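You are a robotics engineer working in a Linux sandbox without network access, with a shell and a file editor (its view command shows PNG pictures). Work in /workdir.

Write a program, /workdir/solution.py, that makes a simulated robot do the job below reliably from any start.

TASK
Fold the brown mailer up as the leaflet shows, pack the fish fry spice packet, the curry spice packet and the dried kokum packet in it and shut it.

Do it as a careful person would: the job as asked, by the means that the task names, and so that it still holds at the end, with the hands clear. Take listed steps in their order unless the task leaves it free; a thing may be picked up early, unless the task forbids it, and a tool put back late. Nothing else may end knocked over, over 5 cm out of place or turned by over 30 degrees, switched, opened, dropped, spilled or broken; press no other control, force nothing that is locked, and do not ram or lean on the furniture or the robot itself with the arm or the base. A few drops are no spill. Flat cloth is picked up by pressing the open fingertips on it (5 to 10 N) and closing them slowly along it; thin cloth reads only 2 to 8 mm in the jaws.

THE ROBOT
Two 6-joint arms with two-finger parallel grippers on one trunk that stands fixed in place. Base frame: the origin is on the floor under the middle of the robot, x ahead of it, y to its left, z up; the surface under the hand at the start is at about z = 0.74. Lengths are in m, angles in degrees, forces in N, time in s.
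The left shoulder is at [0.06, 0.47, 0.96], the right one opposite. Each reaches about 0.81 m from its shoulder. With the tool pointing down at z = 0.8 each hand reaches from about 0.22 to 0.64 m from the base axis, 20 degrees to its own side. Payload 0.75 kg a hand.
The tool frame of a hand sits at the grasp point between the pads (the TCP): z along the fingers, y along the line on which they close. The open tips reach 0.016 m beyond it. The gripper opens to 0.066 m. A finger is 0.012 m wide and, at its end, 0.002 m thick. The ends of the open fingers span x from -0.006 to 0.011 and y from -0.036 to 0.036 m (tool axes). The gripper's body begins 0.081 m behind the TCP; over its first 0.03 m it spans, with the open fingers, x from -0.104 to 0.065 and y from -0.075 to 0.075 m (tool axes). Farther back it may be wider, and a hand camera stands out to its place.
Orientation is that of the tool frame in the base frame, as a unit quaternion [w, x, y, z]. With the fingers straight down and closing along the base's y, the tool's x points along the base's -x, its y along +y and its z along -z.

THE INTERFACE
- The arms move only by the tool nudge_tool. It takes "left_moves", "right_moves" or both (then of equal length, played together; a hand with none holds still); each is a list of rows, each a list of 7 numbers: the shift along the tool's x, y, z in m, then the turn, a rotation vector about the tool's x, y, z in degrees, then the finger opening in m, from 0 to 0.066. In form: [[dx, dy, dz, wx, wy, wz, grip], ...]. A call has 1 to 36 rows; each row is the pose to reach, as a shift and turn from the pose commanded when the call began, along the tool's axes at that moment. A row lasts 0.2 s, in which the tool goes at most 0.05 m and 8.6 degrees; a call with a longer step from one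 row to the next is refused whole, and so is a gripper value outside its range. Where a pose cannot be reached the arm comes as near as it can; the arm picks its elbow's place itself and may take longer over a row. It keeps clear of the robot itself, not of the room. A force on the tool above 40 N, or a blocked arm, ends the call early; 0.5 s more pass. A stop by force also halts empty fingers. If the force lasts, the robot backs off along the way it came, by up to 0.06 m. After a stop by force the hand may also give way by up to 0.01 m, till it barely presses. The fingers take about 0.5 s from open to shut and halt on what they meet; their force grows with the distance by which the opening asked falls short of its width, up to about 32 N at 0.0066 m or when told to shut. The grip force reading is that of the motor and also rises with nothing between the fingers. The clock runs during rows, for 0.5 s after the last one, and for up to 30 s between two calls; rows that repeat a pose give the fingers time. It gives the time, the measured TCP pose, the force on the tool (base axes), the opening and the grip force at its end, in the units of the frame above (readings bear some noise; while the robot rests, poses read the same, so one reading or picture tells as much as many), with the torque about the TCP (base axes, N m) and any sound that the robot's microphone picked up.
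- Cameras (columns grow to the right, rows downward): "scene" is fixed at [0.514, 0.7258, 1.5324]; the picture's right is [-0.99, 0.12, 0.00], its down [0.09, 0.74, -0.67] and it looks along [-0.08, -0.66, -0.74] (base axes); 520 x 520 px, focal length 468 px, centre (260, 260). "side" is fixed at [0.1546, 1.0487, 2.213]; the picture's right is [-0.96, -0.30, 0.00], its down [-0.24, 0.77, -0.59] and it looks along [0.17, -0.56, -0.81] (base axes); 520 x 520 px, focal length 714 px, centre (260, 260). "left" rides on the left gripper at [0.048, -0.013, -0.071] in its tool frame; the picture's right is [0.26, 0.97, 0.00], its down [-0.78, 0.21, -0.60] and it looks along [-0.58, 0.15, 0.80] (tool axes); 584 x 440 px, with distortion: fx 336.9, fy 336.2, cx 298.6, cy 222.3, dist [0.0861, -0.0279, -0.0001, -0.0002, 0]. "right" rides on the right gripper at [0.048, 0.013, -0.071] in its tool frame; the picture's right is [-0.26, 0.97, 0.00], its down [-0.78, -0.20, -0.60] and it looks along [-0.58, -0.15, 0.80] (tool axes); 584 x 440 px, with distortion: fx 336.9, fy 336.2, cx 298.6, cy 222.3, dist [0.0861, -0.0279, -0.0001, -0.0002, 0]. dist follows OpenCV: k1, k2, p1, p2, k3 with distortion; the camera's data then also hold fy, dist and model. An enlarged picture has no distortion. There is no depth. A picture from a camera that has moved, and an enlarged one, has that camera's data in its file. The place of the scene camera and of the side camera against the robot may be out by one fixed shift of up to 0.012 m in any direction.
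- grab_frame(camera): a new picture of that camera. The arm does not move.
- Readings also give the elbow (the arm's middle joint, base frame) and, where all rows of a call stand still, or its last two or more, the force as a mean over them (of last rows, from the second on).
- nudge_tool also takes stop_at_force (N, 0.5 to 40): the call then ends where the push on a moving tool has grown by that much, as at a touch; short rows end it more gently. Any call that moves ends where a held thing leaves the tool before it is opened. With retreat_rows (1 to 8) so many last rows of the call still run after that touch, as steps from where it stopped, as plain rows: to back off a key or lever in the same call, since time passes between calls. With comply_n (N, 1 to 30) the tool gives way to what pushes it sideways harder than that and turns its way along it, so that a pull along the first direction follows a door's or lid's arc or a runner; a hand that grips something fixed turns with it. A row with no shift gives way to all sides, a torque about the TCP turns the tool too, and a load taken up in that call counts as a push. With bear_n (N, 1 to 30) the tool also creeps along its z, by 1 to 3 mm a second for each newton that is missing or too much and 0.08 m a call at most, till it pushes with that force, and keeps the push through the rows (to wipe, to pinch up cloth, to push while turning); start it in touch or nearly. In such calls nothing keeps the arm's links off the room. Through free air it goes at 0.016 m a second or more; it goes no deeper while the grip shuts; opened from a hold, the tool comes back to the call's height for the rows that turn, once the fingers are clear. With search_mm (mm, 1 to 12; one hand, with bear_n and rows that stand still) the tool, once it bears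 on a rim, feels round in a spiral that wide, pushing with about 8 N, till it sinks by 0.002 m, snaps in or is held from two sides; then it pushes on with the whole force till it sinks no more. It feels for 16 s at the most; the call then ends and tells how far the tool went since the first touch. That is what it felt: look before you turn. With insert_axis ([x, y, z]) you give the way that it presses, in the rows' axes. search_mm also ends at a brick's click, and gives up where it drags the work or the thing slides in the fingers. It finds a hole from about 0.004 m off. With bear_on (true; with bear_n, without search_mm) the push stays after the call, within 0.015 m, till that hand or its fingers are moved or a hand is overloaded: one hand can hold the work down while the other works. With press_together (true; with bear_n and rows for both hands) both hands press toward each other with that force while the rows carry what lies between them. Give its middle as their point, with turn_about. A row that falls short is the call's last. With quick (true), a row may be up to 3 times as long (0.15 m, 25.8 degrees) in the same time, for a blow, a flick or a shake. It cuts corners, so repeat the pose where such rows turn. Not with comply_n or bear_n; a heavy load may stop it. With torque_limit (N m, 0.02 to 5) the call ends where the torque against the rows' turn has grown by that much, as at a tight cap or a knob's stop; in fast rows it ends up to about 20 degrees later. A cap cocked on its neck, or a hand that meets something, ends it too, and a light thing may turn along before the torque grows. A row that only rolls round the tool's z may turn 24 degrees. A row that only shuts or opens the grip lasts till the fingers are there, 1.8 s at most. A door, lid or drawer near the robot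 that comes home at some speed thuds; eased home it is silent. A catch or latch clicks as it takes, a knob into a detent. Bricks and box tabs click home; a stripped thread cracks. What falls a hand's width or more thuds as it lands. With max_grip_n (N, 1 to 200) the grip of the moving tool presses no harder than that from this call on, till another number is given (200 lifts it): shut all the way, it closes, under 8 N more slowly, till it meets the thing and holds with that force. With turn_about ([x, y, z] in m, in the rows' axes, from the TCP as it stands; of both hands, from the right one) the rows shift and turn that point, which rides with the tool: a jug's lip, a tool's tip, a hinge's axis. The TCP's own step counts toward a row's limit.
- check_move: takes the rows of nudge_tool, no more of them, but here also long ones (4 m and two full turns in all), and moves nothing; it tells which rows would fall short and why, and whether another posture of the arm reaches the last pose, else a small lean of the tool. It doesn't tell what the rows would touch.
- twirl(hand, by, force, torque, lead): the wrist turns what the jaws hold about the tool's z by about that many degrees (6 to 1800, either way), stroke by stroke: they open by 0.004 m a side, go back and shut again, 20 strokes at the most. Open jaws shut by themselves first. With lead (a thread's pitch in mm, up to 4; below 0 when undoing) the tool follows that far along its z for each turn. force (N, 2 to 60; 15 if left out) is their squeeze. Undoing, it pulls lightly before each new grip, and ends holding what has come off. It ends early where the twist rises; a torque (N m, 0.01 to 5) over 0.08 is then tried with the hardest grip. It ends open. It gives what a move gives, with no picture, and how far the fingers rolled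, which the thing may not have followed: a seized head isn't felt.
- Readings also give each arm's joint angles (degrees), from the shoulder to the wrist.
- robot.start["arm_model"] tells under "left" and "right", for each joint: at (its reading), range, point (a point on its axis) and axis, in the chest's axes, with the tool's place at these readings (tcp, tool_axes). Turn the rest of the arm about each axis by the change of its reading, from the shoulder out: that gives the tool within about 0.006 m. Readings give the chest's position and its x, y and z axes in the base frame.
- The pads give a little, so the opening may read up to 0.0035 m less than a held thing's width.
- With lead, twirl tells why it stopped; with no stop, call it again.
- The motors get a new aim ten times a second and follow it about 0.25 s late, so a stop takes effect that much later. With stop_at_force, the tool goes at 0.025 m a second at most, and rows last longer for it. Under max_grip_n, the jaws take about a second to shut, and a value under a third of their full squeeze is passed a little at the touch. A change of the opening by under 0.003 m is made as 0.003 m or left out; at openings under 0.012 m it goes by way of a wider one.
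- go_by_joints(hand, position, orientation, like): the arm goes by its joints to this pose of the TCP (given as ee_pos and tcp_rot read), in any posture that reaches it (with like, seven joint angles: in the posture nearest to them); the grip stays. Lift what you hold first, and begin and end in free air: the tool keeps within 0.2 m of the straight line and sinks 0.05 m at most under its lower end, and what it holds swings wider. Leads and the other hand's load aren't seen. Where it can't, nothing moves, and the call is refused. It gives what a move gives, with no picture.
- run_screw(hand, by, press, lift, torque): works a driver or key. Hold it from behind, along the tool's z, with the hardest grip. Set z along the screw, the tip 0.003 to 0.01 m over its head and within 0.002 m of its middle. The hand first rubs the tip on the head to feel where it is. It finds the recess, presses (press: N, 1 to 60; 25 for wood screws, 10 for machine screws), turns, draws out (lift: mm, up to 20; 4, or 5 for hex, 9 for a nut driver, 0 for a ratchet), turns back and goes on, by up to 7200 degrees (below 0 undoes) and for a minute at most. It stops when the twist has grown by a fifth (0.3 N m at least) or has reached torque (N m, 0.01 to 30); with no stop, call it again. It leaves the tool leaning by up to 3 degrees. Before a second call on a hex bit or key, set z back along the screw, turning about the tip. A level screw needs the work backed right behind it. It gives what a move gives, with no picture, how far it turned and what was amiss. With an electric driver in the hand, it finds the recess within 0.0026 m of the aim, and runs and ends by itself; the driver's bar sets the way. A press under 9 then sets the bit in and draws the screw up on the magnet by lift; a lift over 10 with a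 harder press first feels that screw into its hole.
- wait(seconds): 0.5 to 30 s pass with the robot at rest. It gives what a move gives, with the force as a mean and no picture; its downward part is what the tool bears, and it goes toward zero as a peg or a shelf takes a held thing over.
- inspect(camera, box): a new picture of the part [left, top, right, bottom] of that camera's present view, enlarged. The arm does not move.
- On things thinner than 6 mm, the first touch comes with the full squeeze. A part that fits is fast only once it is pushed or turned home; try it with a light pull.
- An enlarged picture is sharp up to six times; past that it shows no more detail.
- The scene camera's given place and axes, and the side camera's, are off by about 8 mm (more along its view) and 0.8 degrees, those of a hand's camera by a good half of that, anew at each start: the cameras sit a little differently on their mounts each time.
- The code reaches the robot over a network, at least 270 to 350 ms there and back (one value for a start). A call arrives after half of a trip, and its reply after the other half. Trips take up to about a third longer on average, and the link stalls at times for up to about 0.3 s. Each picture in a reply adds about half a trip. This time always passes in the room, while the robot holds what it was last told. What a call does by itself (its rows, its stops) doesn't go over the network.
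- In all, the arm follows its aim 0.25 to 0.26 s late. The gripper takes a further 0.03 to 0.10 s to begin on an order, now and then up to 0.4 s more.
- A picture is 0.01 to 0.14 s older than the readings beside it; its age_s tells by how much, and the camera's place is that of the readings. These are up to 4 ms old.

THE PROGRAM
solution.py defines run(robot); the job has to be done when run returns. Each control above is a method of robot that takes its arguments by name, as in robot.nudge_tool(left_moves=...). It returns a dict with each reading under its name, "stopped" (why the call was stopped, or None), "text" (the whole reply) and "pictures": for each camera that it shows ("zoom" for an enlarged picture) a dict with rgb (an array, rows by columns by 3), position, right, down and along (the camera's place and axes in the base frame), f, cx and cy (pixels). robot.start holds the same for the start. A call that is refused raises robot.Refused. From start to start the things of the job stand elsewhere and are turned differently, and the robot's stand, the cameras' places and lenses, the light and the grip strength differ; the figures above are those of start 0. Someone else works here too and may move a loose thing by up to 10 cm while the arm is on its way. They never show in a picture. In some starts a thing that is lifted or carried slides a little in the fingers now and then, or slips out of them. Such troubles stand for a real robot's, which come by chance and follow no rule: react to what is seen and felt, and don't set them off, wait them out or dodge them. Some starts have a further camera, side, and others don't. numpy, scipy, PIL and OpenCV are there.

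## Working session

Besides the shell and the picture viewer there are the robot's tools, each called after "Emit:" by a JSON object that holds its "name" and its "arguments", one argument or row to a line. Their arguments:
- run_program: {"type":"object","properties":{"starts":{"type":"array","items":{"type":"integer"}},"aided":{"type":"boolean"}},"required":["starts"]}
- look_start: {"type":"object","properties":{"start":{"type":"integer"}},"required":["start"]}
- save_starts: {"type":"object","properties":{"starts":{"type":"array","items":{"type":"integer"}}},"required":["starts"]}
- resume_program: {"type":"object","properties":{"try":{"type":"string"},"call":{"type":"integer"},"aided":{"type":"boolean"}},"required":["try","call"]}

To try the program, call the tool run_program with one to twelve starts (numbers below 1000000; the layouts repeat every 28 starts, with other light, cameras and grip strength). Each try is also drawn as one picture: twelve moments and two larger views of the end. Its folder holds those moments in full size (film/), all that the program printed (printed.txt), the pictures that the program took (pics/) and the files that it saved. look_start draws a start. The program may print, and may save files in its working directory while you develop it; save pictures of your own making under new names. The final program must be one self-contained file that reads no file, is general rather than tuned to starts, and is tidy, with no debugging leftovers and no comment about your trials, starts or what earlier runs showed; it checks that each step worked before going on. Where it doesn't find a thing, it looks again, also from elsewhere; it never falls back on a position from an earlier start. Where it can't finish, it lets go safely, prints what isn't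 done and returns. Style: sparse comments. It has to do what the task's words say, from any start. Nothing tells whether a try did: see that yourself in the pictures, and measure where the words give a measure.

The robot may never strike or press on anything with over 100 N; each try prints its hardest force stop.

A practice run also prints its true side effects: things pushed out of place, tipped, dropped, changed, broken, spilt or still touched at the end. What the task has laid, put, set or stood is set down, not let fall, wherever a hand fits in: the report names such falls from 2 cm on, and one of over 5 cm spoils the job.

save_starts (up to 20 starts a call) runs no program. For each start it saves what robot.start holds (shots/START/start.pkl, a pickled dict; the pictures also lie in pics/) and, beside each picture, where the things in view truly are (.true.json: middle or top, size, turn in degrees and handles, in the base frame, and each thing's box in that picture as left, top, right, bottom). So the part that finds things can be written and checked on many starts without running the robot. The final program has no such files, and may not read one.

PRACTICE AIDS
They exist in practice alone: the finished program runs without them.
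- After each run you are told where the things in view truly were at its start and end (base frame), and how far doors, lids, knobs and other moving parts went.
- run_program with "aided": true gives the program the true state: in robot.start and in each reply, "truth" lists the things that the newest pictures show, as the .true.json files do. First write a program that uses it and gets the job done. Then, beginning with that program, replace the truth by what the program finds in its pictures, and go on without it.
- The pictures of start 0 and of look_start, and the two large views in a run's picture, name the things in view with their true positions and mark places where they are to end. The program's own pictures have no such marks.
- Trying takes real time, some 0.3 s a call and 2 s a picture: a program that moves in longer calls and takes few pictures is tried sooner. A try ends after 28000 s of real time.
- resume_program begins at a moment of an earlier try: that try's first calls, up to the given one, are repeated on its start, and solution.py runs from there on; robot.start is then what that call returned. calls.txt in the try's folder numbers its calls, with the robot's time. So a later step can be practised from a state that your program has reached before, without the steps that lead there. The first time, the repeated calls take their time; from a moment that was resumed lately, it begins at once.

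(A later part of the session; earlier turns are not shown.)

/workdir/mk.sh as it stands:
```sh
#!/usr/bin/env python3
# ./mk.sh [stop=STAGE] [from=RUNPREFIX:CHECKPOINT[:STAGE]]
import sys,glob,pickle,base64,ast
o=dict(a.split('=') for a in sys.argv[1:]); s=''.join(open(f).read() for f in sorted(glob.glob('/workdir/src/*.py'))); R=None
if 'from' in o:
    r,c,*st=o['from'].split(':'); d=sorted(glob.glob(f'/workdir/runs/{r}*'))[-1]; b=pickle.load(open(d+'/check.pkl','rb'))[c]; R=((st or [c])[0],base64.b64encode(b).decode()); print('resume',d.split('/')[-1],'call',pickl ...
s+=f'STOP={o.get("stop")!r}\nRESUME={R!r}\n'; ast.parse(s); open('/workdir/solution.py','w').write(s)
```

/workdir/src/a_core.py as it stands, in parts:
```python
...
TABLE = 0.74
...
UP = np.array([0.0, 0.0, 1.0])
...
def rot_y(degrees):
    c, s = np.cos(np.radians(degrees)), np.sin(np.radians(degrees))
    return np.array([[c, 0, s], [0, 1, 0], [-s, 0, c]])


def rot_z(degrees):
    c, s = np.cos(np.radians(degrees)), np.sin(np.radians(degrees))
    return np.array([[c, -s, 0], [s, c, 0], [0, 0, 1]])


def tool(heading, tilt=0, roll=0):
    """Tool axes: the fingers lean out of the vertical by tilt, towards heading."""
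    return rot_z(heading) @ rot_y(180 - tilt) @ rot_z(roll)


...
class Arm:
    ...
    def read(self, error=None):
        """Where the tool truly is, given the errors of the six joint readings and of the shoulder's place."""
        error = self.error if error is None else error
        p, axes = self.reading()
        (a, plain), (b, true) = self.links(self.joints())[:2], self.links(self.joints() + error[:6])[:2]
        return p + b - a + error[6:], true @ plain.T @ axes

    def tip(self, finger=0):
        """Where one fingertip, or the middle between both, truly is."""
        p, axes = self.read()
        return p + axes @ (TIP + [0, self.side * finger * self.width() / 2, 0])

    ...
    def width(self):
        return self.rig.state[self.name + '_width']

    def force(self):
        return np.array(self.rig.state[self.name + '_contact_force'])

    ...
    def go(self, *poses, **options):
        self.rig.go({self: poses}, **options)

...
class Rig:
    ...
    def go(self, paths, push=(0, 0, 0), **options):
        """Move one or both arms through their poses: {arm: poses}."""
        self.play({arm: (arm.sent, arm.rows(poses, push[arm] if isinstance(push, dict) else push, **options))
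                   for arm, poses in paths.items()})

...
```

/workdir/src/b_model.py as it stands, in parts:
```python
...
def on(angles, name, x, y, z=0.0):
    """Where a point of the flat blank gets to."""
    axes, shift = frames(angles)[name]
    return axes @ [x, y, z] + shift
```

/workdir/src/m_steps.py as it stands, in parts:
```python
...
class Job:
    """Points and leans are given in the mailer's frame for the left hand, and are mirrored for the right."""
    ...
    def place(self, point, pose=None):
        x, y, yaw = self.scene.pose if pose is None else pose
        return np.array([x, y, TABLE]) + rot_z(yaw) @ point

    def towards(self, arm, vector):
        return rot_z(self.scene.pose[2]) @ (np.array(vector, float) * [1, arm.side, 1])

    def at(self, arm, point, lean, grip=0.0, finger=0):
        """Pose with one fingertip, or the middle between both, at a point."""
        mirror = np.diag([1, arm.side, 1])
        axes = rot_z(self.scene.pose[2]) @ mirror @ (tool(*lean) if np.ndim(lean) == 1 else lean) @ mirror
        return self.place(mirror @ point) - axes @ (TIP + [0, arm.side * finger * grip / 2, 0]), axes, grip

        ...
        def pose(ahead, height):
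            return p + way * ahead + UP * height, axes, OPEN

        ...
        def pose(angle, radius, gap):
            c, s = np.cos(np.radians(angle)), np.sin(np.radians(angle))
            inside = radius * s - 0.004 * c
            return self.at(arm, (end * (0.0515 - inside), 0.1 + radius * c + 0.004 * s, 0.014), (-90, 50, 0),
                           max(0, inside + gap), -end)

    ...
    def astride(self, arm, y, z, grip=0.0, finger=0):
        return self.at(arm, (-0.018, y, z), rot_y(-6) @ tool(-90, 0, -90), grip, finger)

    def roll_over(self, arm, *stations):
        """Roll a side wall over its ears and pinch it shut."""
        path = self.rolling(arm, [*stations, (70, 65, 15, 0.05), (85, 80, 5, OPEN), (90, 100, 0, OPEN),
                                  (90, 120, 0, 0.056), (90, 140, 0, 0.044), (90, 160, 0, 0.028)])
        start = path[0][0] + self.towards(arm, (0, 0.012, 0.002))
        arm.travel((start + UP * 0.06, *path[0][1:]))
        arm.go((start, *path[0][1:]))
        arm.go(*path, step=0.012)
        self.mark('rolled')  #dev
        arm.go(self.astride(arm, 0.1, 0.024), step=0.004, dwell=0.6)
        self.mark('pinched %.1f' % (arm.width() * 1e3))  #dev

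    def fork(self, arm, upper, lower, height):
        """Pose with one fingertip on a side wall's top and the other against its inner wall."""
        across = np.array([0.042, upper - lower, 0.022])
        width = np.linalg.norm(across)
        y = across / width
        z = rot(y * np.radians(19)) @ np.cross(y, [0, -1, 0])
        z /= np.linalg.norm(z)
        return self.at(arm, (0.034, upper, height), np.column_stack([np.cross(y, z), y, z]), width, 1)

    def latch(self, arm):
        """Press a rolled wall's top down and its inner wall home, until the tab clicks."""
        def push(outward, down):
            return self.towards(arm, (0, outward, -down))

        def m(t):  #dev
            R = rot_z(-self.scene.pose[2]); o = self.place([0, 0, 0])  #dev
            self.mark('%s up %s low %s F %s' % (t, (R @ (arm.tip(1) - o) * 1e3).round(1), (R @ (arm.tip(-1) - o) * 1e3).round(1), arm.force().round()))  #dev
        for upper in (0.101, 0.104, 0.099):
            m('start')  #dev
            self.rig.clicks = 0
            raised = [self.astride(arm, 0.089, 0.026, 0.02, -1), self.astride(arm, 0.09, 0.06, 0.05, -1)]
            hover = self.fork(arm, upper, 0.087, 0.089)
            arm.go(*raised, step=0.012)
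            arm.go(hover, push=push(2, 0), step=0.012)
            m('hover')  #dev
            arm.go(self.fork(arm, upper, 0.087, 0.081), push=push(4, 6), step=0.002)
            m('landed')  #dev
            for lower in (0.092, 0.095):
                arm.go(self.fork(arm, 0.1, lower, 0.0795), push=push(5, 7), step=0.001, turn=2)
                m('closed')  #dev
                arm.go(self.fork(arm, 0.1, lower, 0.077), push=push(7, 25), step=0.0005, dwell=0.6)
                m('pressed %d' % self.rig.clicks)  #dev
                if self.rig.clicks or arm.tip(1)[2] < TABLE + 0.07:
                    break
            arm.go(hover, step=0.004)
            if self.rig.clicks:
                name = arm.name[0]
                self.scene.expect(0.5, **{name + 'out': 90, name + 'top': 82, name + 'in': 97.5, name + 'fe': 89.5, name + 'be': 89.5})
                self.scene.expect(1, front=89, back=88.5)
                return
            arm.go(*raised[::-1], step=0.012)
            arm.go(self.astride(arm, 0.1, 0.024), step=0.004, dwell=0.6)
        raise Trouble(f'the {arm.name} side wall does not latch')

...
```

Emit:
{"name": "resume_program", "arguments": {
  "try": "055_start23",
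  "call": 156,
  "aided": true
}}

```text
start 23: the program ran to its end; ended at 449 s after 76 calls; force stops 0; side effects: spice mailer right side is still touched; spice mailer right inner is still touched; spice mailer left roll is still touched; picture: runs/056_start23/film.png
truly, at the start (base frame, m): brown mailer middle [0.397, 0.313, 0.741], turned -111.0 degrees; fish fry spice packet middle [0.327, -0.259, 0.752], turned 6.0 degrees; brown mailer inside top [0.4, 0.312, 0.743], turned -111.0 degrees; curry spice packet middle [0.322, -0.164, 0.752], turned -1.0 degrees; dried kokum packet middle [0.317, -0.069, 0.752], turned 5.0 degrees; narrow parcel tray middle [0.322, -0.164, 0.745], turned 3.0 degrees; brown mailer right front ear middle [0.272, 0.23, 0.741], turned to -0.0 degrees (shut 90.0, open 0.0); brown mailer right outer wall middle [0.347, 0.183, 0.741], turned to -0.0 degrees (shut 90.0, open 0.0); brown mailer right inner wall middle [0.319, 0.109, 0.741], turned to 0.0 degrees (shut 90.0, open 0.0); brown mailer front wall middle [0.315, 0.345, 0.741], turned to -0.0 degrees (shut 90.0, open 0.0); brown mailer right wall top middle [0.332, 0.145, 0.741], turned to 0.0 degrees (shut 90.0, open 0.0); brown mailer right back ear middle [0.434, 0.168, 0.741], turned to 0.0 degrees (shut 90.0, open 0.0); brown mailer back wall middle [0.479, 0.282, 0.741], turned to -0.0 degrees (shut 90.0, open 0.0); brown mailer left front ear middle [0.359, 0.459, 0.741], turned to -0.0 degrees (shut 90.0, open 0.0); brown mailer right lid wing middle [0.516, 0.141, 0.741], turned to 0.0 degrees (shut 90.0, open 0.0); brown mailer left outer wall middle [0.446, 0.444, 0.741], turned to -0.0 degrees (shut 90.0, open 0.0)
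truly, at the end (base frame, m): brown mailer middle [0.327, 0.1, 0.741], turned -89.0 degrees; fish fry spice packet middle [0.324, -0.266, 0.752], turned 5.0 degrees; brown mailer inside top [0.331, 0.1, 0.743], turned -89.0 degrees; curry spice packet middle [0.32, -0.171, 0.752], turned -2.0 degrees; dried kokum packet middle [0.297, -0.099, 0.752], turned 4.0 degrees; brown mailer right inner wall middle [0.328, 0.003, 0.781], turned to 110.4 degrees (shut 90.0, open 0.0); brown mailer right outer wall middle [0.328, -0.003, 0.778], turned to 90.0 degrees (shut 90.0, open 0.0); brown mailer right front ear middle [0.298, 0.0, 0.777], turned to 89.5 degrees (shut 90.0, open 0.0); brown mailer left wall top middle [0.326, 0.2, 0.814], turned to 94.6 degrees (shut 90.0, open 0.0); brown mailer right wall top middle [0.328, 0.0, 0.816], turned to 69.7 degrees (shut 90.0, open 0.0); brown mailer right back ear middle [0.358, 0.001, 0.777], turned to 89.5 degrees (shut 90.0, open 0.0); brown mailer left inner wall middle [0.326, 0.197, 0.778], turned to 85.2 degrees (shut 90.0, open 0.0); brown mailer left outer wall middle [0.326, 0.204, 0.778], turned to 90.2 degrees (shut 90.0, open 0.0); brown mailer left lid wing middle [0.407, 0.22, 0.855], turned to -3.0 degrees (shut 90.0, open 0.0); brown mailer front wall middle [0.274, 0.1, 0.778], turned to 88.3 degrees (shut 90.0, open 0.0); brown mailer back wall middle [0.379, 0.101, 0.778], turned to 88.3 degrees (shut 90.0, open 0.0)
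truly, parts that move: brown mailer right front ear turns from 90 (shut) to 0 (open) degrees: -0 at the start, -3.4 to 172 on the way, 89.5 at the end; brown mailer right outer wall turns from 90 (shut) to 0 (open) degrees: -0 at the start, -0 to 90.3 on the way, 90 at the end; brown mailer right inner wall turns from 90 (shut) to 0 (open) degrees: 0 at the start, -0.3 to 111.7 on the way, 110.4 at the end; brown mailer front wall turns from 90 (shut) to 0 (open) degrees: -0 at the start, -0 to 90.5 on the way, 88.3 at the end; brown mailer right wall top turns from 90 (shut) to 0 (open) degrees: 0 at the start, 0 to 99 on the way, 69.7 at the end; brown mailer right back ear turns from 90 (shut) to 0 (open) degrees: 0 at the start, -17.9 to 172 on the way, 89.5 at the end; brown mailer back wall turns from 90 (shut) to 0 (open) degrees: -0 at the start, -0 to 89.4 on the way, 88.3 at the end; brown mailer left front ear turns from 90 (shut) to 0 (open) degrees: -0 at the start, -0 to 89.9 on the way, 89.7 at the end
FAILED Trouble('the right side wall does not latch')
```

```bash
cd /workdir && ./nt | sed -E 's/ (lwing|lid|rwing|lbe|lfe|lin|lout|ltop|tuck)=[^ ]*//g'
```

```text
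== 056_start23
156 291s >> take_wall
158 look l 103 4 -1 .8 front=90(89) back=89 rfe=-4(-3) rbe=-19(-18)
161 wall held 8.6 | 395 243 0 -6/0 back=88 front=89 rfe=-3
162 carried | 395 243 0 -6/0 back=88 front=89 rfe=-3
162 300s >> right_ears
164 carried | 355 251 -1 -4/0 back=88 front=89 rbe=-18 rfe=-3
166 look r 124 4 -1 .6 front=91(89) back=89(88) rfe=-4(-3) rbe=-17
168 ear round | 359 253 -1 -2/0 back=89 rbe=118 rfe=-3
169 ear pinched | 357 253 -1 -3/0 back=89 rbe=172 rfe=-3
170 ear free | 357 253 -1 -3/0 rbe=94 rfe=-3
172 look r 121/142/149/149 1 -1 .4 front=92(89) back=90(89) rfe=-4(-3) rbe=97
174 ear round | 357 253 -1 -3/0 front=90 rbe=94 rfe=121
175 ear pinched | 359 255 0 -2/0 front=90 rbe=94 rfe=172
176 ear free | 359 255 -1 -2/0 front=90 rbe=94 rfe=93
178 look r 111/120/118/123 1 -2 .3 front=93(90) back=90(89) rfe=99 rbe=96
178 331s >> raise_right
179 carried | 357 256 22 -1/11 back=89 front=90
181 under | 358 257 23 -1/11 back=89 front=90 rin=2 rout=5 rtop=2
182 carried | 358 255 0 -1/0 back=89 front=90 rin=10 rout=16 rtop=10
183 raised | 358 255 -1 -1/0 front=90 rfe=93 rin=6 rout=63 rtop=26
186 look r 115/118 4 -0 -.0 front=90(90) back=91(89) rfe=92(93) rbe=93 rout=27 rtop=17(15)?
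186 351s >> right_side
189 carried | 328 97 0 2/0 back=89 front=90 rbe=94 rfe=93
193 look l 82 3 -2 .3 front=90(90) back=90(89) rfe=92 rbe=94 rout=34 rtop=11(15)?
198 look r 104 5 -0 .5 front=89(90) back=91(89) rfe=91(93) rbe=93 rout=27 rtop=14(14)? rin=4(1)?
201 rolled | 328 99 -1 2/0 front=90 rbe=92 rfe=92 rin=60 rout=90 rtop=99
202 pinched 18.9 | 328 99 -1 2/0 front=90 rbe=90 rfe=90 rin=75 rout=90 rtop=89
202 382s >> right_latch
202 start up [-17.1 -104.6 39.4] low [-17.1 -85.7 39.8] F [-4. -6. 22.] | 328 99 -1 2/0 front=90 rbe=90 rfe=90 rin=75 rout=90 rtop=89
204 hover up [27.6 -96.6 92.3] low [-15. -82.6 70.5] F [-5. -4. 3.] | 328 99 -1 2/0 rbe=89 rfe=89 rin=54 rout=84 rtop=70
205 landed up [30.6 -102. 78.1] low [-11.7 -87.4 56.1] F [-. 7. 6.] | 328 99 -1 2/0 rbe=89 rfe=89 rin=86 rout=89 rtop=83
206 closed up [28.8 -96.8 78.6] low [-12.4 -87.6 57.] F [3. 17. 1.] | 328 99 -1 2/0 rbe=89 rfe=89 rin=86 rout=89 rtop=82
207 pressed 0 up [25.1 -95.8 76.7] low [-17.9 -86.9 54.3] F [-3. 10. 24.] | 328 99 -1 2/0 rbe=89 rfe=89 rin=85 rout=89 rtop=83
208 closed up [24.4 -93.4 79.] low [-17.4 -87.7 57.4] F [2. 16. 2.] | 328 99 -1 2/0 rbe=89 rfe=89 rin=86 rout=89 rtop=83
209 pressed 0 up [21.6 -92.4 74.7] low [-20.3 -86.9 53.2] F [. 17. 26.] | 328 99 -1 2/0 front=90 rbe=89 rfe=89 rin=86 rout=89 rtop=83
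212 start up [-18.6 -104.4 27.9] low [-18.6 -96.1 28.] F [. -. 10.] | 329 99 -1 2/0 front=88 rbe=90 rfe=90 rin=112 rout=90 rtop=68
214 hover up [28.6 -100.5 91.9] low [-13.8 -83.4 70.1] F [-4. -3. 3.] | 329 99 -1 2/0 rbe=89 rfe=89 rin=72 rout=84 rtop=58
215 landed up [31.9 -106.4 78.3] low [-10.3 -88.9 56.5] F [-1. 3. 7.] | 329 99 -1 2/0 rbe=89 rfe=89 rin=102 rout=90 rtop=72
216 closed up [30.6 -98.2 78.8] low [-11. -89. 56.8] F [2. 13. 4.] | 329 99 -1 2/0 rbe=89 rfe=89 rin=102 rout=90 rtop=72
217 pressed 0 up [31. -97.9 78.3] low [-12.9 -88.5 54.8] F [-1. 10. 25.] | 329 99 -1 2/0 rbe=89 rfe=89 rin=101 rout=90 rtop=72
218 closed up [28.9 -95.1 78.2] low [-13.3 -88.7 56.1] F [4. 18. .] | 329 99 -1 2/0 rbe=89 rfe=89 rin=102 rout=90 rtop=72
219 pressed 0 up [28.4 -95.4 77.7] low [-15.6 -89.1 54.5] F [-2. 7. 23.] | 329 99 -1 2/0 rbe=89 rfe=89 rin=102 rout=90 rtop=72
222 start up [-16.3 -103.4 26.3] low [-16.3 -95.1 26.4] F [. 1. 9.] | 328 100 -1 2/0 front=88 rbe=90 rfe=90 rin=111 rout=90 rtop=70
224 hover up [35.8 -101.4 90.2] low [-7. -88.9 67.8] F [-2. -6. 1.] | 328 100 -1 2/0 rbe=90 rfe=90 rin=110 rout=90 rtop=69
225 landed up [33.6 -101.7 79.5] low [-9.6 -88.7 56.7] F [-. 4. 8.] | 328 100 -1 2/0 rbe=90 rfe=90 rin=109 rout=90 rtop=69
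226 closed up [32.4 -99.4 79.5] low [-9.3 -89.5 57.3] F [4. 19. .] | 328 100 -1 1/0 rbe=90 rfe=90 rin=110 rout=90 rtop=69
227 pressed 0 up [30.3 -99.2 78.7] low [-11.6 -90. 56.5] F [-2. 5. 26.] | 327 99 -1 1/0 rbe=90 rfe=90 rin=109 rout=90 rtop=70
228 closed up [29.9 -97.5 78.9] low [-12.6 -90.4 56.5] F [2. 15. -3.] | 327 99 0 1/0 rbe=90 rfe=90 rin=110 rout=90 rtop=69
229 pressed 0 up [29.1 -96.8 78.] low [-13. -90.4 55.9] F [-1. 9. 26.] | 327 99 -1 1/0 rbe=90 rfe=90 rin=110 rout=90 rtop=70
FAILED Trouble('the right side wall does not latch') [('right_latch', 1109), ('latch', 1027)]
```

```bash
cd /workdir && cat > tools/tab.py <<'E'
import pickle,sys,glob,numpy as np
exec(open('/workdir/src/a_core.py').read()); exec(open('/workdir/src/b_model.py').read())
side=sys.argv[1]
for r in sys.argv[2:]:
  r,*lim=r.split(':'); T={}
  for i,c in enumerate(pickle.load(open(sorted(glob.glob('/workdir/runs/%s*'%r))[-1]+'/log.pkl','rb'))):
    if not c or 'left_ee_pos' not in c or lim and not int(lim[0])<=i+1<=int(lim[1]): continue
    T={t['name'][13:]:t.get('now') for t in c.get('truth') or []}
    try: A=dict(lout=T[side+' outer wall'],ltop=T[side+' wall top'],lin=T[side+' inner wall'])
    except KeyError: continue
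    if A['ltop']+A['lin']>165: print(r,i+1,*A.values(),'tab y,z',(on(A,'lin',0,0.2585)[1:]*1e3).round(1),'Fz %.0f'%c[side+'_contact_force'][2],c.get('heard',''))
E
python3 tools/tab.py left 053:167:174 055 054:143:161; python3 tools/tab.py right 056
```

```text
053 167 89.8 58.6 113.9 tab y,z [87.4  3.7] Fz 11 
053 168 89.8 69.4 107.6 tab y,z [92.7  2. ] Fz 12 
053 169 89.8 69.4 107.6 tab y,z [92.7  2. ] Fz 5 
053 170 89.9 69.2 109.5 tab y,z [95.   1.9] Fz 1 
053 171 90.0 69.2 110.8 tab y,z [96.7  1.9] Fz 3 
053 172 89.7 80.1 100.2 tab y,z [96.7  0.6] Fz 14 click
053 174 89.7 81.0 98.3 tab y,z [95.4  0.5] Fz -1 
055 146 90.0 46.1 121.6 tab y,z [82.1  6. ] Fz 11 
055 147 90.3 60.3 119.4 tab y,z [96.7  2.8] Fz 9 
055 148 89.8 76.0 104.2 tab y,z [96.7  1.1] Fz 16 
055 149 89.8 77.0 103.2 tab y,z [96.6  1. ] Fz 2 
055 150 89.7 79.7 100.6 tab y,z [96.7  0.7] Fz 18 
055 151 89.7 80.0 100.2 tab y,z [96.6  0.7] Fz -0 click
055 152 89.7 81.0 99.3 tab y,z [96.7  0.5] Fz 14 
055 153 89.7 80.7 98.7 tab y,z [95.5  0.6] Fz -2 
055 154 89.7 80.7 98.7 tab y,z [95.5  0.6] Fz -2 
055 155 89.7 80.7 98.7 tab y,z [95.5  0.6] Fz -2 
055 156 89.7 80.7 98.7 tab y,z [95.5  0.6] Fz -1 
054 143 90.3 59.9 119.7 tab y,z [96.6  2.9] Fz 26 
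054 147 89.4 74.2 98.4 tab y,z [86.8  2.1] Fz 22 
054 149 89.6 58.3 111.0 tab y,z [83.3  4.5] Fz 1 
054 150 90.3 61.1 118.6 tab y,z [96.7  2.7] Fz 11 
054 154 89.2 80.7 88.3 tab y,z [82.   2.2] Fz 21 
054 156 89.4 62.8 105.4 tab y,z [81.6  4.4] Fz 2 
054 157 90.1 65.5 114.4 tab y,z [96.7  2.3] Fz 11 
054 160 89.2 74.8 93.4 tab y,z [81.1  3.1] Fz 12 
054 161 90.0 69.3 110.8 tab y,z [96.8  1.9] Fz 0 
056 205 89.2 82.6 85.6 tab y,z [80.9  2.2] Fz 6 
056 206 89.2 82.5 85.6 tab y,z [80.8  2.2] Fz 1 
056 207 89.2 82.9 85.2 tab y,z [80.8  2.2] Fz 24 
056 208 89.2 82.6 85.5 tab y,z [80.8  2.2] Fz 2 
056 209 89.2 82.7 85.5 tab y,z [80.9  2.2] Fz 26 
056 211 89.2 81.2 87.4 tab y,z [81.4  2.3] Fz 3 
056 212 90.0 68.3 111.7 tab y,z [96.7  2. ] Fz 10 
056 215 89.5 72.2 101.7 tab y,z [88.5  2.1] Fz 7 
056 216 89.5 72.2 101.7 tab y,z [88.5  2.1] Fz 4 
056 217 89.5 72.5 101.4 tab y,z [88.5  2.1] Fz 25 
056 218 89.5 72.1 101.8 tab y,z [88.6  2.1] Fz 0 
056 219 89.5 72.4 101.7 tab y,z [88.8  2. ] Fz 23 
056 221 89.4 73.6 99.3 tab y,z [87.2  2.1] Fz 2 
056 222 90.0 69.5 110.6 tab y,z [96.8  1.9] Fz 9 
056 223 89.9 69.4 109.5 tab y,z [95.2  1.9] Fz -2 
056 224 89.9 69.3 109.5 tab y,z [95.1  1.9] Fz 1 
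056 225 89.9 69.4 109.4 tab y,z [95.1  1.9] Fz 8 
056 226 89.9 69.3 109.5 tab y,z [95.1  1.9] Fz 0 
056 227 89.9 69.6 109.3 tab y,z [95.2  1.9] Fz 26 
056 228 89.9 69.3 109.6 tab y,z [95.2  1.9] Fz -3 
056 229 89.9 69.5 109.5 tab y,z [95.3  1.9] Fz 26 
056 230 89.9 69.2 109.7 tab y,z [95.2  1.9] Fz -1 
056 231 89.9 69.3 109.6 tab y,z [95.2  1.9] Fz 0 
056 232 90.0 69.7 110.4 tab y,z [96.8  1.8] Fz 8 
```

```bash
cd /workdir && python3 -c "
import pickle
last=None
for i,c in enumerate(pickle.load(open('/workdir/runs/056_start23/log.pkl','rb'))):
    for t in (c or {}).get('truth') or []:
        if 'kokum' in t['name'] and t['centre']!=last: last=t['centre']; print(i+1,t['centre'],t['yaw'],c['call'][0],list(c['call'][1]))
"; ./lg | grep -v '^##' | sed -n 18,32p | cut -c1-100
```

```text
157 [0.316, -0.076, 0.752] 4.0 nudge_tool ['left_moves', 'quick']
211 [0.297, -0.099, 0.752] 4.0 nudge_tool ['right_moves']
176 329s r [308 89 787] [1 -1 0] F [2 3 -3] w43.5 | 359 255 -1 -2/0 front=90 lbe=90 lfe=90 lin=100 l
177 331s r [336 34 871] [4 -1 -1] F [0 1 -2] w65.6 | 359 255 -1 -2/0 back=89 front=90 lbe=90 lfe=90 
179 335s l [345 365 798] [-1 0 0] F [2 0 -2] w8.6 | 357 256 22 -1/11 back=89 front=90 lbe=90 lfe=90 
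180 337s r [339 -38 831] [2 0 -1] F [4 3 -3] w0.0 | 358 256 22 -1/11 back=89 front=90 lbe=90 lfe=90 
181 340s r [338 15 798] [0 0 0] F [0 0 -2] w0.0 | 358 257 23 -1/11 back=89 front=90 lbe=90 lfe=90 li
182 342s l [345 356 796] [-1 2 0] F [-3 1 9] w8.6 | 358 255 0 -1/0 back=89 front=90 lbe=90 lfe=90 li
183 346s r [340 108 865] [0 0 2] F [-2 -5 1] w0.0 | 358 255 -1 -1/0 front=90 lbe=90 lfe=90 lin=101 l
184 348s r [339 -27 832] [2 0 0] F [3 3 -2] w0.0 | 358 255 -1 -1/0 back=89 front=90 lbe=90 lfe=90 li
185 351s r [231 41 915] [-2 1 3] F [0 1 -2] w65.9 | 358 255 -1 -1/0 back=89 front=90 lbe=90 lfe=90 l
187 354s r [301 -222 949] [1 -2 -1] F [3 3 -1] w65.9 | 358 255 -1 -1/0 back=89 front=90 lfe=90 lid=-
188 357s l [310 195 799] [1 0 1] F [-2 3 0] w8.6 | 329 96 2 2/1 back=89 front=90 lfe=90 lid=-32 lin=
189 358s l [309 196 797] [0 1 0] F [2 -1 9] w8.6 | 328 97 0 2/0 back=89 front=90 lfe=90 lid=-32 lin=
190 360s l [309 194 798] [-1 0 2] F [0 0 -2] w35.5 | 328 99 0 2/0 back=89 front=90 lfe=90 lid=-32 li
191 361s l [308 194 869] [-1 0 1] F [0 0 -2] w35.5 | 328 99 0 2/0 back=89 front=90 lfe=90 lid=-32 li
192 364s l [284 179 949] [1 2 0] F [0 0 -2] w65.9 | 328 99 0 2/0 back=89 front=90 lfe=90 lid=-32 lin
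```

View /workdir/runs/056_start23/film.png

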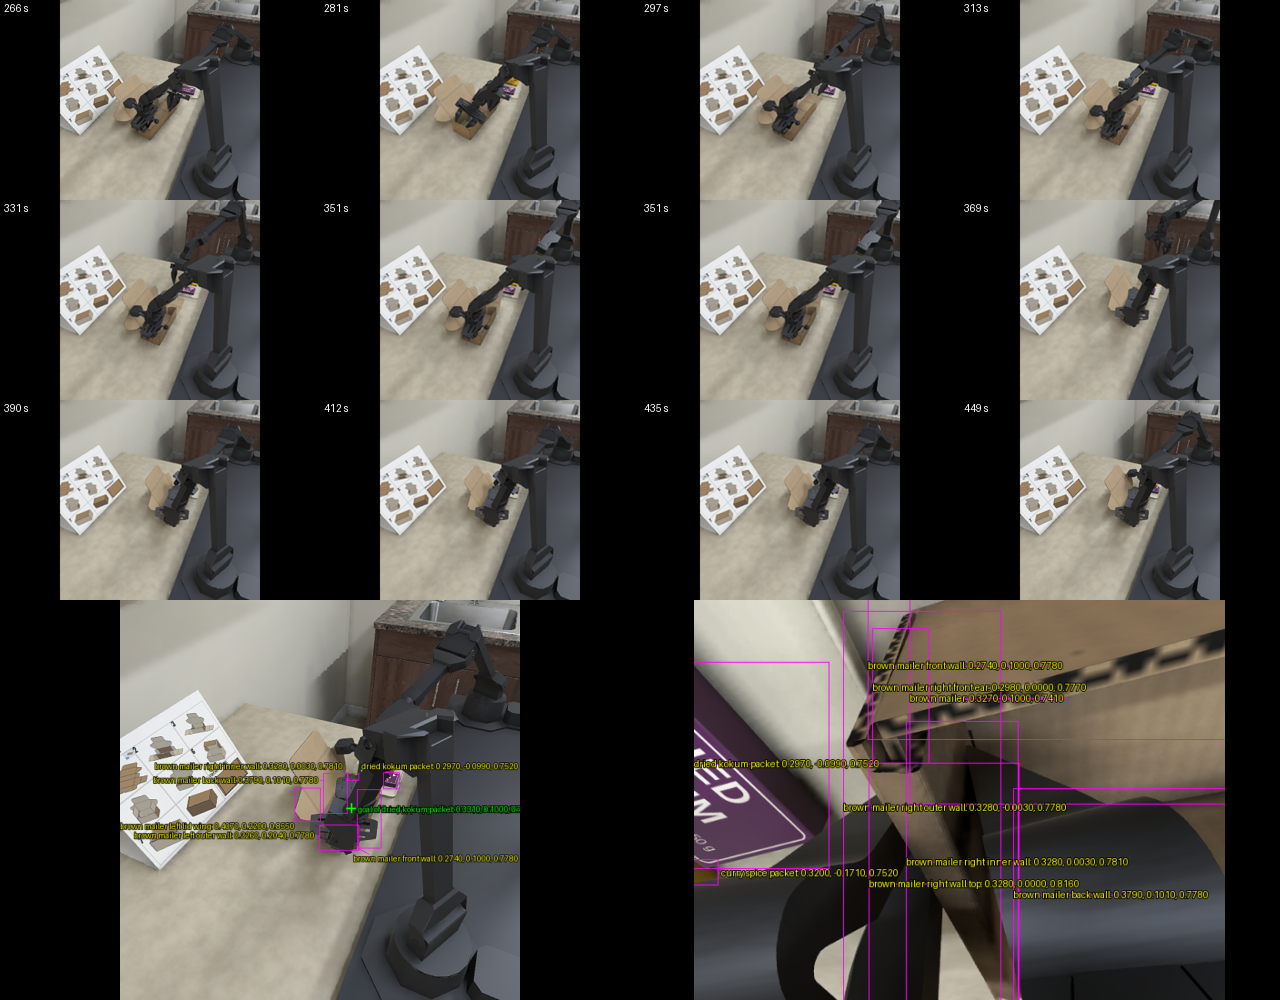

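```bash
cd /workdir && python3 - <<'E'
s=open('src/m_steps.py').read()
s=s.replace("np.radians(19)) @ np.cross","np.radians(25)) @ np.cross")
s=s.replace("""        arm.go(self.astride(arm, 0.1, 0.024), step=0.004, dwell=0.6)
        self.mark('pinched %.1f' % (arm.width() * 1e3))  #dev
""","")
s=s.replace('''"""Roll a side wall over its ears and pinch it shut."""''','''"""Roll a side wall over its ears, ending with the fingers astride it."""''')
i=s.index("        for upper in (0.101, 0.104, 0.099):"); k=s.index("            arm.go(hover, step=0.004)")
s=s[:i]+'''        for upper in (0.103, 0.105, 0.101):
            self.rig.clicks = 0
            arm.go(self.astride(arm, 0.1, 0.026, 0.03), step=0.008)
            m('astride')  #dev
            arm.go(self.astride(arm, 0.1, 0.029), dwell=0.6)
            m('pinched')  #dev
            offset = np.clip((arm.read()[0] - arm.aim[0]) @ self.towards(arm, (0, 1, 0)), -0.003, 0.003)
            raised = [self.astride(arm, 0.09, 0.03, 0.02, -1), self.astride(arm, 0.09, 0.06, 0.05, -1)]
            hover = self.fork(arm, upper + offset, 0.091 + offset, 0.089)
            arm.go(*raised, step=0.012)
            arm.go(hover, push=push(3.5, 0), step=0.012)
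            m('hover')  #dev
            arm.go(self.fork(arm, upper + offset, 0.091 + offset, 0.081), push=push(4, 4), step=0.002)
            m('landed')  #dev
            for lower in (0.0925 + offset, 0.0955 + offset):
                arm.go(self.fork(arm, 0.1 + offset, lower, 0.08), push=push(4, 5), step=0.001, turn=2)
                m('closed')  #dev
                arm.go(self.fork(arm, 0.1 + offset, lower, 0.077), push=push(7, 24), step=0.0005, dwell=0.4)
                m('pressed %d' % self.rig.clicks)  #dev
                if self.rig.clicks or arm.tip(1)[2] < TABLE + 0.07:
                    break
'''+s[k:]
s=s.replace("""            arm.go(*raised[::-1], step=0.012)
            arm.go(self.astride(arm, 0.1, 0.024), step=0.004, dwell=0.6)
""","""            arm.go(raised[1], step=0.012)
""")
open('src/m_steps.py','w').write(s)
E
./mk.sh from=056:right_side
```

```text
resume 056_start23 call 186
```

Emit:
{"name": "resume_program", "arguments": {
  "try": "056_start23",
  "call": 186,
  "aided": true
}}

```text
start 23: the program ran to its end; ended at 447 s after 48 calls; force stops 0; side effects: spice mailer left roll is still touched; picture: runs/057_start23/film.png
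truly, at the start (base frame, m): brown mailer middle [0.397, 0.313, 0.741], turned -111.0 degrees; fish fry spice packet middle [0.327, -0.259, 0.752], turned 6.0 degrees; brown mailer inside top [0.4, 0.312, 0.743], turned -111.0 degrees; curry spice packet middle [0.322, -0.164, 0.752], turned -1.0 degrees; dried kokum packet middle [0.317, -0.069, 0.752], turned 5.0 degrees; narrow parcel tray middle [0.322, -0.164, 0.745], turned 3.0 degrees; brown mailer right front ear middle [0.272, 0.23, 0.741], turned to -0.0 degrees (shut 90.0, open 0.0); brown mailer right outer wall middle [0.347, 0.183, 0.741], turned to -0.0 degrees (shut 90.0, open 0.0); brown mailer right inner wall middle [0.319, 0.109, 0.741], turned to 0.0 degrees (shut 90.0, open 0.0); brown mailer front wall middle [0.315, 0.345, 0.741], turned to -0.0 degrees (shut 90.0, open 0.0); brown mailer right wall top middle [0.332, 0.145, 0.741], turned to 0.0 degrees (shut 90.0, open 0.0); brown mailer right back ear middle [0.434, 0.168, 0.741], turned to 0.0 degrees (shut 90.0, open 0.0); brown mailer back wall middle [0.479, 0.282, 0.741], turned to -0.0 degrees (shut 90.0, open 0.0); brown mailer left front ear middle [0.359, 0.459, 0.741], turned to -0.0 degrees (shut 90.0, open 0.0); brown mailer right lid wing middle [0.516, 0.141, 0.741], turned to 0.0 degrees (shut 90.0, open 0.0); brown mailer left outer wall middle [0.446, 0.444, 0.741], turned to -0.0 degrees (shut 90.0, open 0.0)
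truly, at the end (base frame, m): brown mailer middle [0.329, 0.098, 0.742], turned -88.0 degrees; fish fry spice packet middle [0.324, -0.266, 0.752], turned 5.0 degrees; brown mailer inside top [0.333, 0.098, 0.743], turned -88.0 degrees; curry spice packet middle [0.32, -0.171, 0.752], turned -2.0 degrees; dried kokum packet middle [0.316, -0.076, 0.752], turned 4.0 degrees; brown mailer left wall top middle [0.326, 0.198, 0.814], turned to 95.1 degrees (shut 90.0, open 0.0); brown mailer right wall top middle [0.332, -0.002, 0.816], turned to 69.6 degrees (shut 90.0, open 0.0); brown mailer right outer wall middle [0.332, -0.005, 0.778], turned to 89.8 degrees (shut 90.0, open 0.0); brown mailer right inner wall middle [0.332, 0.003, 0.781], turned to 107.0 degrees (shut 90.0, open 0.0); brown mailer right front ear middle [0.304, -0.003, 0.777], turned to 89.5 degrees (shut 90.0, open 0.0); brown mailer left inner wall middle [0.326, 0.195, 0.778], turned to 85.2 degrees (shut 90.0, open 0.0); brown mailer left outer wall middle [0.326, 0.202, 0.778], turned to 89.7 degrees (shut 90.0, open 0.0); brown mailer right back ear middle [0.362, -0.001, 0.777], turned to 89.5 degrees (shut 90.0, open 0.0); brown mailer left lid wing middle [0.406, 0.22, 0.855], turned to -3.0 degrees (shut 90.0, open 0.0); brown mailer right lid wing middle [0.417, -0.017, 0.853], turned to -10.0 degrees (shut 90.0, open 0.0); brown mailer front wall middle [0.277, 0.097, 0.778], turned to 90.1 degrees (shut 90.0, open 0.0)
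truly, parts that move: brown mailer right front ear turns from 90 (shut) to 0 (open) degrees: -0 at the start, -3.4 to 172 on the way, 89.5 at the end; brown mailer right outer wall turns from 90 (shut) to 0 (open) degrees: -0 at the start, -0 to 90.3 on the way, 89.8 at the end; brown mailer right inner wall turns from 90 (shut) to 0 (open) degrees: 0 at the start, -0.3 to 110.9 on the way, 107 at the end; brown mailer front wall turns from 90 (shut) to 0 (open) degrees: -0 at the start, -0 to 90.5 on the way, 90.1 at the end; brown mailer right wall top turns from 90 (shut) to 0 (open) degrees: 0 at the start, 0 to 98.9 on the way, 69.6 at the end; brown mailer right back ear turns from 90 (shut) to 0 (open) degrees: 0 at the start, -17.9 to 172 on the way, 89.5 at the end; brown mailer back wall turns from 90 (shut) to 0 (open) degrees: -0 at the start, -0 to 89.4 on the way, 89.4 at the end; brown mailer left front ear turns from 90 (shut) to 0 (open) degrees: -0 at the start, -0 to -0 on the way, -0 at the end
FAILED Trouble('the right side wall does not latch')
```

```bash
cd /workdir && ./nt | sed -E 's/ (lwing|lid|rwing|lbe|lfe|lin|lout|ltop|tuck|rbe|rfe|front|back)=[^ ]*//g'; python3 tools/tab.py right 057
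```

```text
== 057_start23
186 351s >> right_side
189 carried | 328 98 0 2/0
193 look l 85 3 -2 .7 rout=27 rtop=19(15)?
198 look r 96 4 0 .3 rout=32 rtop=21(14)? rin=-4(1)?
201 rolled | 328 99 -1 2/0 rin=60 rout=90 rtop=99
201 379s >> right_latch
202 astride up [-18.2 -111.5 30.7] low [-18.2 -81.1 31.2] F [1. 2. 4.] | 328 99 -1 2/0 rin=63 rout=90 rtop=98
203 pinched up [-19.1 -105.9 33.6] low [-19. -86.4 33.9] F [2. 5. -2.] | 328 98 1 2/1 rin=79 rout=89 rtop=87
205 hover up [26.9 -96.2 91.7] low [-14.4 -85. 70.] F [-5. -2. 6.] | 329 98 -1 2/0 rin=59 rout=85 rtop=67
206 landed up [28.6 -99.1 77.9] low [-12.5 -87.5 56.6] F [-2. 4. 3.] | 329 97 -1 2/0 rin=86 rout=89 rtop=80
207 closed up [29. -95.2 76.] low [-12.6 -87.4 54.] F [-. 8. 3.] | 329 97 -1 2/0 rin=80 rout=89 rtop=86
208 pressed 0 up [29.3 -95.2 75.8] low [-13.8 -87.1 52.7] F [-1. 11. 24.] | 329 97 -1 2/0 rin=80 rout=89 rtop=87
209 closed up [27.3 -93.6 81.] low [-14.8 -88.7 59.1] F [-2. 3. 3.] | 329 97 -1 2/0 rin=80 rout=89 rtop=87
210 pressed 0 up [27.5 -91.1 69.3] low [-12.7 -86.6 48.7] F [1. 10. 18.] | 329 97 -1 2/0 rin=80 rout=89 rtop=86
213 astride up [-18.9 -112.8 28.3] low [-19. -82.7 28.6] F [-2. -4. 2.] | 326 96 -1 1/0 rin=72 rout=89 rtop=90
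214 pinched up [-17.6 -105.5 30.2] low [-17.5 -97.2 30.2] F [1. -. -1.] | 327 98 0 1/0 rin=111 rout=90 rtop=69
216 hover up [32.4 -106.4 90.7] low [-10.4 -91.6 68.2] F [-3. -3. .] | 328 98 -1 1/0 rin=109 rout=90 rtop=69
217 landed up [31.7 -106.5 79.9] low [-11.1 -91.9 57.2] F [-1. 5. 5.] | 328 98 -1 1/0 rin=109 rout=90 rtop=69
218 closed up [31.3 -100.1 79.2] low [-10.8 -91.7 56.5] F [-1. 3. 5.] | 328 98 -1 1/0 rin=109 rout=90 rtop=70
219 pressed 0 up [30.8 -99.6 78.7] low [-12.2 -91.1 55.5] F [-6. -1. 26.] | 328 97 -1 1/0 rin=109 rout=90 rtop=70
220 closed up [29.2 -96.8 80.] low [-12.8 -91.4 58.] F [1. 7. -2.] | 328 97 -1 1/0 rin=109 rout=90 rtop=69
221 pressed 0 up [28.5 -96.5 77.5] low [-15.3 -91.4 54.2] F [-1. 14. 27.] | 328 97 -1 1/0 rin=109 rout=90 rtop=70
224 astride up [-17. -112.9 27.7] low [-17. -83.5 27.8] F [-1. -1. 1.] | 328 97 0 1/0 rin=109 rout=90 rtop=70
225 pinched up [-16.5 -104. 29.7] low [-16.4 -95.7 29.6] F [4. 3. .] | 328 99 0 1/0 rin=111 rout=90 rtop=69
227 hover up [26.9 -97.1 91.8] low [-15.3 -86.9 69.9] F [-4. -2. 2.] | 329 99 -1 2/0 rin=83 rout=87 rtop=58
228 landed up [28.5 -99.9 79.1] low [-13.5 -89.8 56.8] F [. 11. 10.] | 329 99 -1 2/0 rin=107 rout=90 rtop=70
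229 closed up [29. -97.6 78.7] low [-13.3 -89.7 56.7] F [-2. 1. 3.] | 329 99 -1 2/0 rin=107 rout=90 rtop=70
230 pressed 0 up [29.3 -97.8 78.3] low [-14.3 -89.6 54.9] F [-2. 12. 30.] | 329 99 -1 2/0 rin=106 rout=90 rtop=70
231 closed up [26.8 -95.7 79.3] low [-15.7 -90.3 57.] F [. 10. -2.] | 329 98 -1 2/0 rin=107 rout=90 rtop=70
232 pressed 0 up [26.3 -95.2 77.3] low [-17.5 -89.9 54.1] F [-4. 5. 25.] | 329 98 -1 2/0 rin=107 rout=90 rtop=70
FAILED Trouble('the right side wall does not latch') [('right_latch', 1110), ('latch', 1028)]
057 203 89.2 87.3 79.0 tab y,z [78.4  2.2] Fz -2 
057 206 89.0 79.6 85.8 tab y,z [77.4  3.5] Fz 3 
057 207 89.2 86.3 80.2 tab y,z [78.7  2.3] Fz 3 
057 208 89.1 86.8 79.7 tab y,z [78.7  2.3] Fz 24 
057 209 89.1 86.6 79.9 tab y,z [78.7  2.3] Fz 3 
057 210 89.1 86.4 80.1 tab y,z [78.7  2.3] Fz 18 
057 214 90.0 69.4 110.7 tab y,z [96.8  1.9] Fz -1 
057 215 89.9 69.4 109.2 tab y,z [94.8  1.9] Fz -2 
057 216 89.9 69.3 109.2 tab y,z [94.7  1.9] Fz 0 
057 217 89.9 69.4 109.2 tab y,z [94.8  1.9] Fz 5 
057 218 89.9 69.5 109.1 tab y,z [94.8  1.9] Fz 5 
057 219 89.9 69.7 109.0 tab y,z [94.9  1.9] Fz 26 
057 220 89.9 69.4 109.3 tab y,z [94.9  1.9] Fz -2 
057 221 89.9 69.6 109.0 tab y,z [94.8  1.9] Fz 27 
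057 222 89.9 69.4 109.2 tab y,z [94.8  1.9] Fz -2 
057 223 89.9 69.4 109.0 tab y,z [94.5  1.9] Fz -1 
057 224 89.9 69.5 108.9 tab y,z [94.5  1.9] Fz 1 
057 225 90.0 69.2 110.9 tab y,z [96.8  1.9] Fz 0 
057 228 89.7 69.8 106.8 tab y,z [92.2  2. ] Fz 10 
057 229 89.8 69.6 106.9 tab y,z [92.  2.] Fz 3 
057 230 89.7 70.2 106.5 tab y,z [92.3  2. ] Fz 30 
057 231 89.7 69.5 107.1 tab y,z [92.2  2. ] Fz -2 
057 232 89.7 70.0 106.8 tab y,z [92.4  2. ] Fz 25 
057 233 89.8 69.5 107.3 tab y,z [92.4  2. ] Fz -1 
057 234 89.8 69.6 107.1 tab y,z [92.3  2. ] Fz -3 
```

```bash
cd /workdir && cat > src/x_exp.py <<'E'
def exp(self):
    a = self.right
    def m(t):
        R = rot_z(-self.scene.pose[2]); o = self.place([0, 0, 0])
        self.mark('%s near %s far %s F %s click %d' % (t, (R @ (a.tip(1) - o) * 1e3).round(1), (R @ (a.tip(-1) - o) * 1e3).round(1), a.force().round(), self.rig.clicks))
    def P(y, z, T, g=0.0, f=0): return self.at(a, (-0.018, y, z), rot_y(-6) @ tool(-90, T, -90), g, f)
    self.rig.clicks = 0
    a.go(P(0.1, 0.03, 0, 0.05), P(0.1, 0.012, 0, 0.05), step=0.008); m('astride')
    a.go(P(0.1, 0.014, 0), dwell=0.6); m('pinched')
    a.go(P(0.0955, 0.02, 0, 0.02, -1), step=0.003); m('open')
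    a.go(P(0.099, 0.02, 0, 0.02, -1), push=self.towards(a, (0, 3, 0)), step=0.001); m('pushed')
    a.go(P(0.099, 0.012, 0, 0.02, -1), push=self.towards(a, (0, 3, -4)), step=0.001); m('dragged')
    if self.rig.clicks: return
    a.go(P(0.1, 0.014, 4, 0.018)); a.go(P(0.1, 0.014, 4), dwell=0.4); m('clamp')
    for T in (0, -4, -8, -12):
        a.go(P(0.1, 0.014, T), push=-UP * 8, turn=1); m(T)
        if self.rig.clicks: return
Job.STAGES += (exp,)
E
./mk.sh from=057:right_latch:exp
```

```text
resume 057_start23 call 201
```

Emit:
{"name": "resume_program", "arguments": {
  "try": "057_start23",
  "call": 201,
  "aided": true
}}

```text
start 23: the program ran to its end; ended at 388 s after 5 calls; force stops 0; side effects: spice mailer right inner is still touched; spice mailer left roll is still touched; picture: runs/058_start23/film.png
truly, at the start (base frame, m): brown mailer middle [0.397, 0.313, 0.741], turned -111.0 degrees; fish fry spice packet middle [0.327, -0.259, 0.752], turned 6.0 degrees; brown mailer inside top [0.4, 0.312, 0.743], turned -111.0 degrees; curry spice packet middle [0.322, -0.164, 0.752], turned -1.0 degrees; dried kokum packet middle [0.317, -0.069, 0.752], turned 5.0 degrees; narrow parcel tray middle [0.322, -0.164, 0.745], turned 3.0 degrees; brown mailer right front ear middle [0.272, 0.23, 0.741], turned to -0.0 degrees (shut 90.0, open 0.0); brown mailer right outer wall middle [0.347, 0.183, 0.741], turned to -0.0 degrees (shut 90.0, open 0.0); brown mailer right inner wall middle [0.319, 0.109, 0.741], turned to 0.0 degrees (shut 90.0, open 0.0); brown mailer front wall middle [0.315, 0.345, 0.741], turned to -0.0 degrees (shut 90.0, open 0.0); brown mailer right wall top middle [0.332, 0.145, 0.741], turned to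 0.0 degrees (shut 90.0, open 0.0); brown mailer right back ear middle [0.434, 0.168, 0.741], turned to 0.0 degrees (shut 90.0, open 0.0); brown mailer back wall middle [0.479, 0.282, 0.741], turned to -0.0 degrees (shut 90.0, open 0.0); brown mailer left front ear middle [0.359, 0.459, 0.741], turned to -0.0 degrees (shut 90.0, open 0.0); brown mailer right lid wing middle [0.516, 0.141, 0.741], turned to 0.0 degrees (shut 90.0, open 0.0); brown mailer left outer wall middle [0.446, 0.444, 0.741], turned to -0.0 degrees (shut 90.0, open 0.0)
truly, at the end (base frame, m): brown mailer middle [0.327, 0.097, 0.741], turned -88.0 degrees; fish fry spice packet middle [0.324, -0.266, 0.752], turned 5.0 degrees; brown mailer inside top [0.331, 0.098, 0.743], turned -88.0 degrees; curry spice packet middle [0.32, -0.171, 0.752], turned -2.0 degrees; dried kokum packet middle [0.316, -0.076, 0.752], turned 4.0 degrees; brown mailer right front ear middle [0.302, -0.003, 0.776], turned to 89.5 degrees (shut 90.0, open 0.0); brown mailer right outer wall middle [0.331, -0.006, 0.778], turned to 89.7 degrees (shut 90.0, open 0.0); brown mailer left wall top middle [0.324, 0.197, 0.814], turned to 94.9 degrees (shut 90.0, open 0.0); brown mailer right inner wall middle [0.33, 0.001, 0.78], turned to 99.9 degrees (shut 90.0, open 0.0); brown mailer right wall top middle [0.331, -0.003, 0.815], turned to 80.4 degrees (shut 90.0, open 0.0); brown mailer left inner wall middle [0.324, 0.194, 0.778], turned to 85.4 degrees (shut 90.0, open 0.0); brown mailer left outer wall middle [0.324, 0.201, 0.778], turned to 89.8 degrees (shut 90.0, open 0.0); brown mailer left front ear middle [0.296, 0.197, 0.776], turned to 89.6 degrees (shut 90.0, open 0.0); brown mailer left lid wing middle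 [0.403, 0.219, 0.855], turned to -3.1 degrees (shut 90.0, open 0.0); brown mailer front wall middle [0.276, 0.096, 0.778], turned to 90.3 degrees (shut 90.0, open 0.0); brown mailer back wall middle [0.379, 0.099, 0.778], turned to 89.4 degrees (shut 90.0, open 0.0)
truly, parts that move: brown mailer right front ear turns from 90 (shut) to 0 (open) degrees: -0 at the start, -0 to 93.2 on the way, 89.5 at the end; brown mailer right outer wall turns from 90 (shut) to 0 (open) degrees: -0 at the start, -0 to 90.3 on the way, 89.7 at the end; brown mailer right inner wall turns from 90 (shut) to 0 (open) degrees: 0 at the start, 0 to 109.7 on the way, 99.9 at the end; brown mailer front wall turns from 90 (shut) to 0 (open) degrees: -0 at the start, -0 to 90.4 on the way, 90.3 at the end; brown mailer right wall top turns from 90 (shut) to 0 (open) degrees: 0 at the start, 0 to 98.9 on the way, 80.4 at the end; brown mailer right back ear turns from 90 (shut) to 0 (open) degrees: 0 at the start, 0 to 94.3 on the way, 89.5 at the end; brown mailer back wall turns from 90 (shut) to 0 (open) degrees: -0 at the start, -0 to 89.4 on the way, 89.4 at the end; brown mailer left front ear turns from 90 (shut) to 0 (open) degrees: -0 at the start, -0 to 90 on the way, 89.6 at the end
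```

```bash
cd /workdir && ./nt | sed -E 's/ (lwing|lid|rwing|lbe|lfe|lin|lout|ltop|tuck|rbe|rfe|front|back)=[^ ]*//g'; python3 tools/tab.py right 058
```

```text
== 058_start23
201 379s >> exp
202 astride near [-18.1 -123.9 14.6] far [-18.2 -74. 14.9] F [-. 2. 2.] click 0 | 328 99 -1 2/0 rin=62 rout=89 rtop=98
203 pinched near [-19. -105.3 16.6] far [-19. -97. 16.5] F [1. 3. 1.] click 0 | 327 98 -1 2/0 rin=110 rout=90 rtop=70
204 open near [-17.7 -114.9 20.2] far [-17.7 -95.1 20.3] F [2. 5. -2.] click 0 | 327 98 -1 2/0 rin=110 rout=90 rtop=69
205 pushed near [-18.1 -118.3 21.1] far [-18.2 -96.9 21.1] F [4. 12. -4.] click 0 | 327 98 0 2/0 rin=110 rout=90 rtop=70
206 dragged near [-18.7 -118. 13.] far [-18.8 -96.9 13.2] F [. 6. 5.] click 1 | 327 97 -1 2/0 rin=100 rout=90 rtop=80
206 388s >> end
058 203 90.0 70.4 109.7 tab y,z [96.7  1.7] Fz 1 
058 204 89.9 69.3 109.6 tab y,z [95.2  1.9] Fz -2 
058 205 90.0 70.3 109.7 tab y,z [96.6  1.8] Fz -4 
058 206 89.7 80.4 99.9 tab y,z [96.7  0.6] Fz 5 click
```

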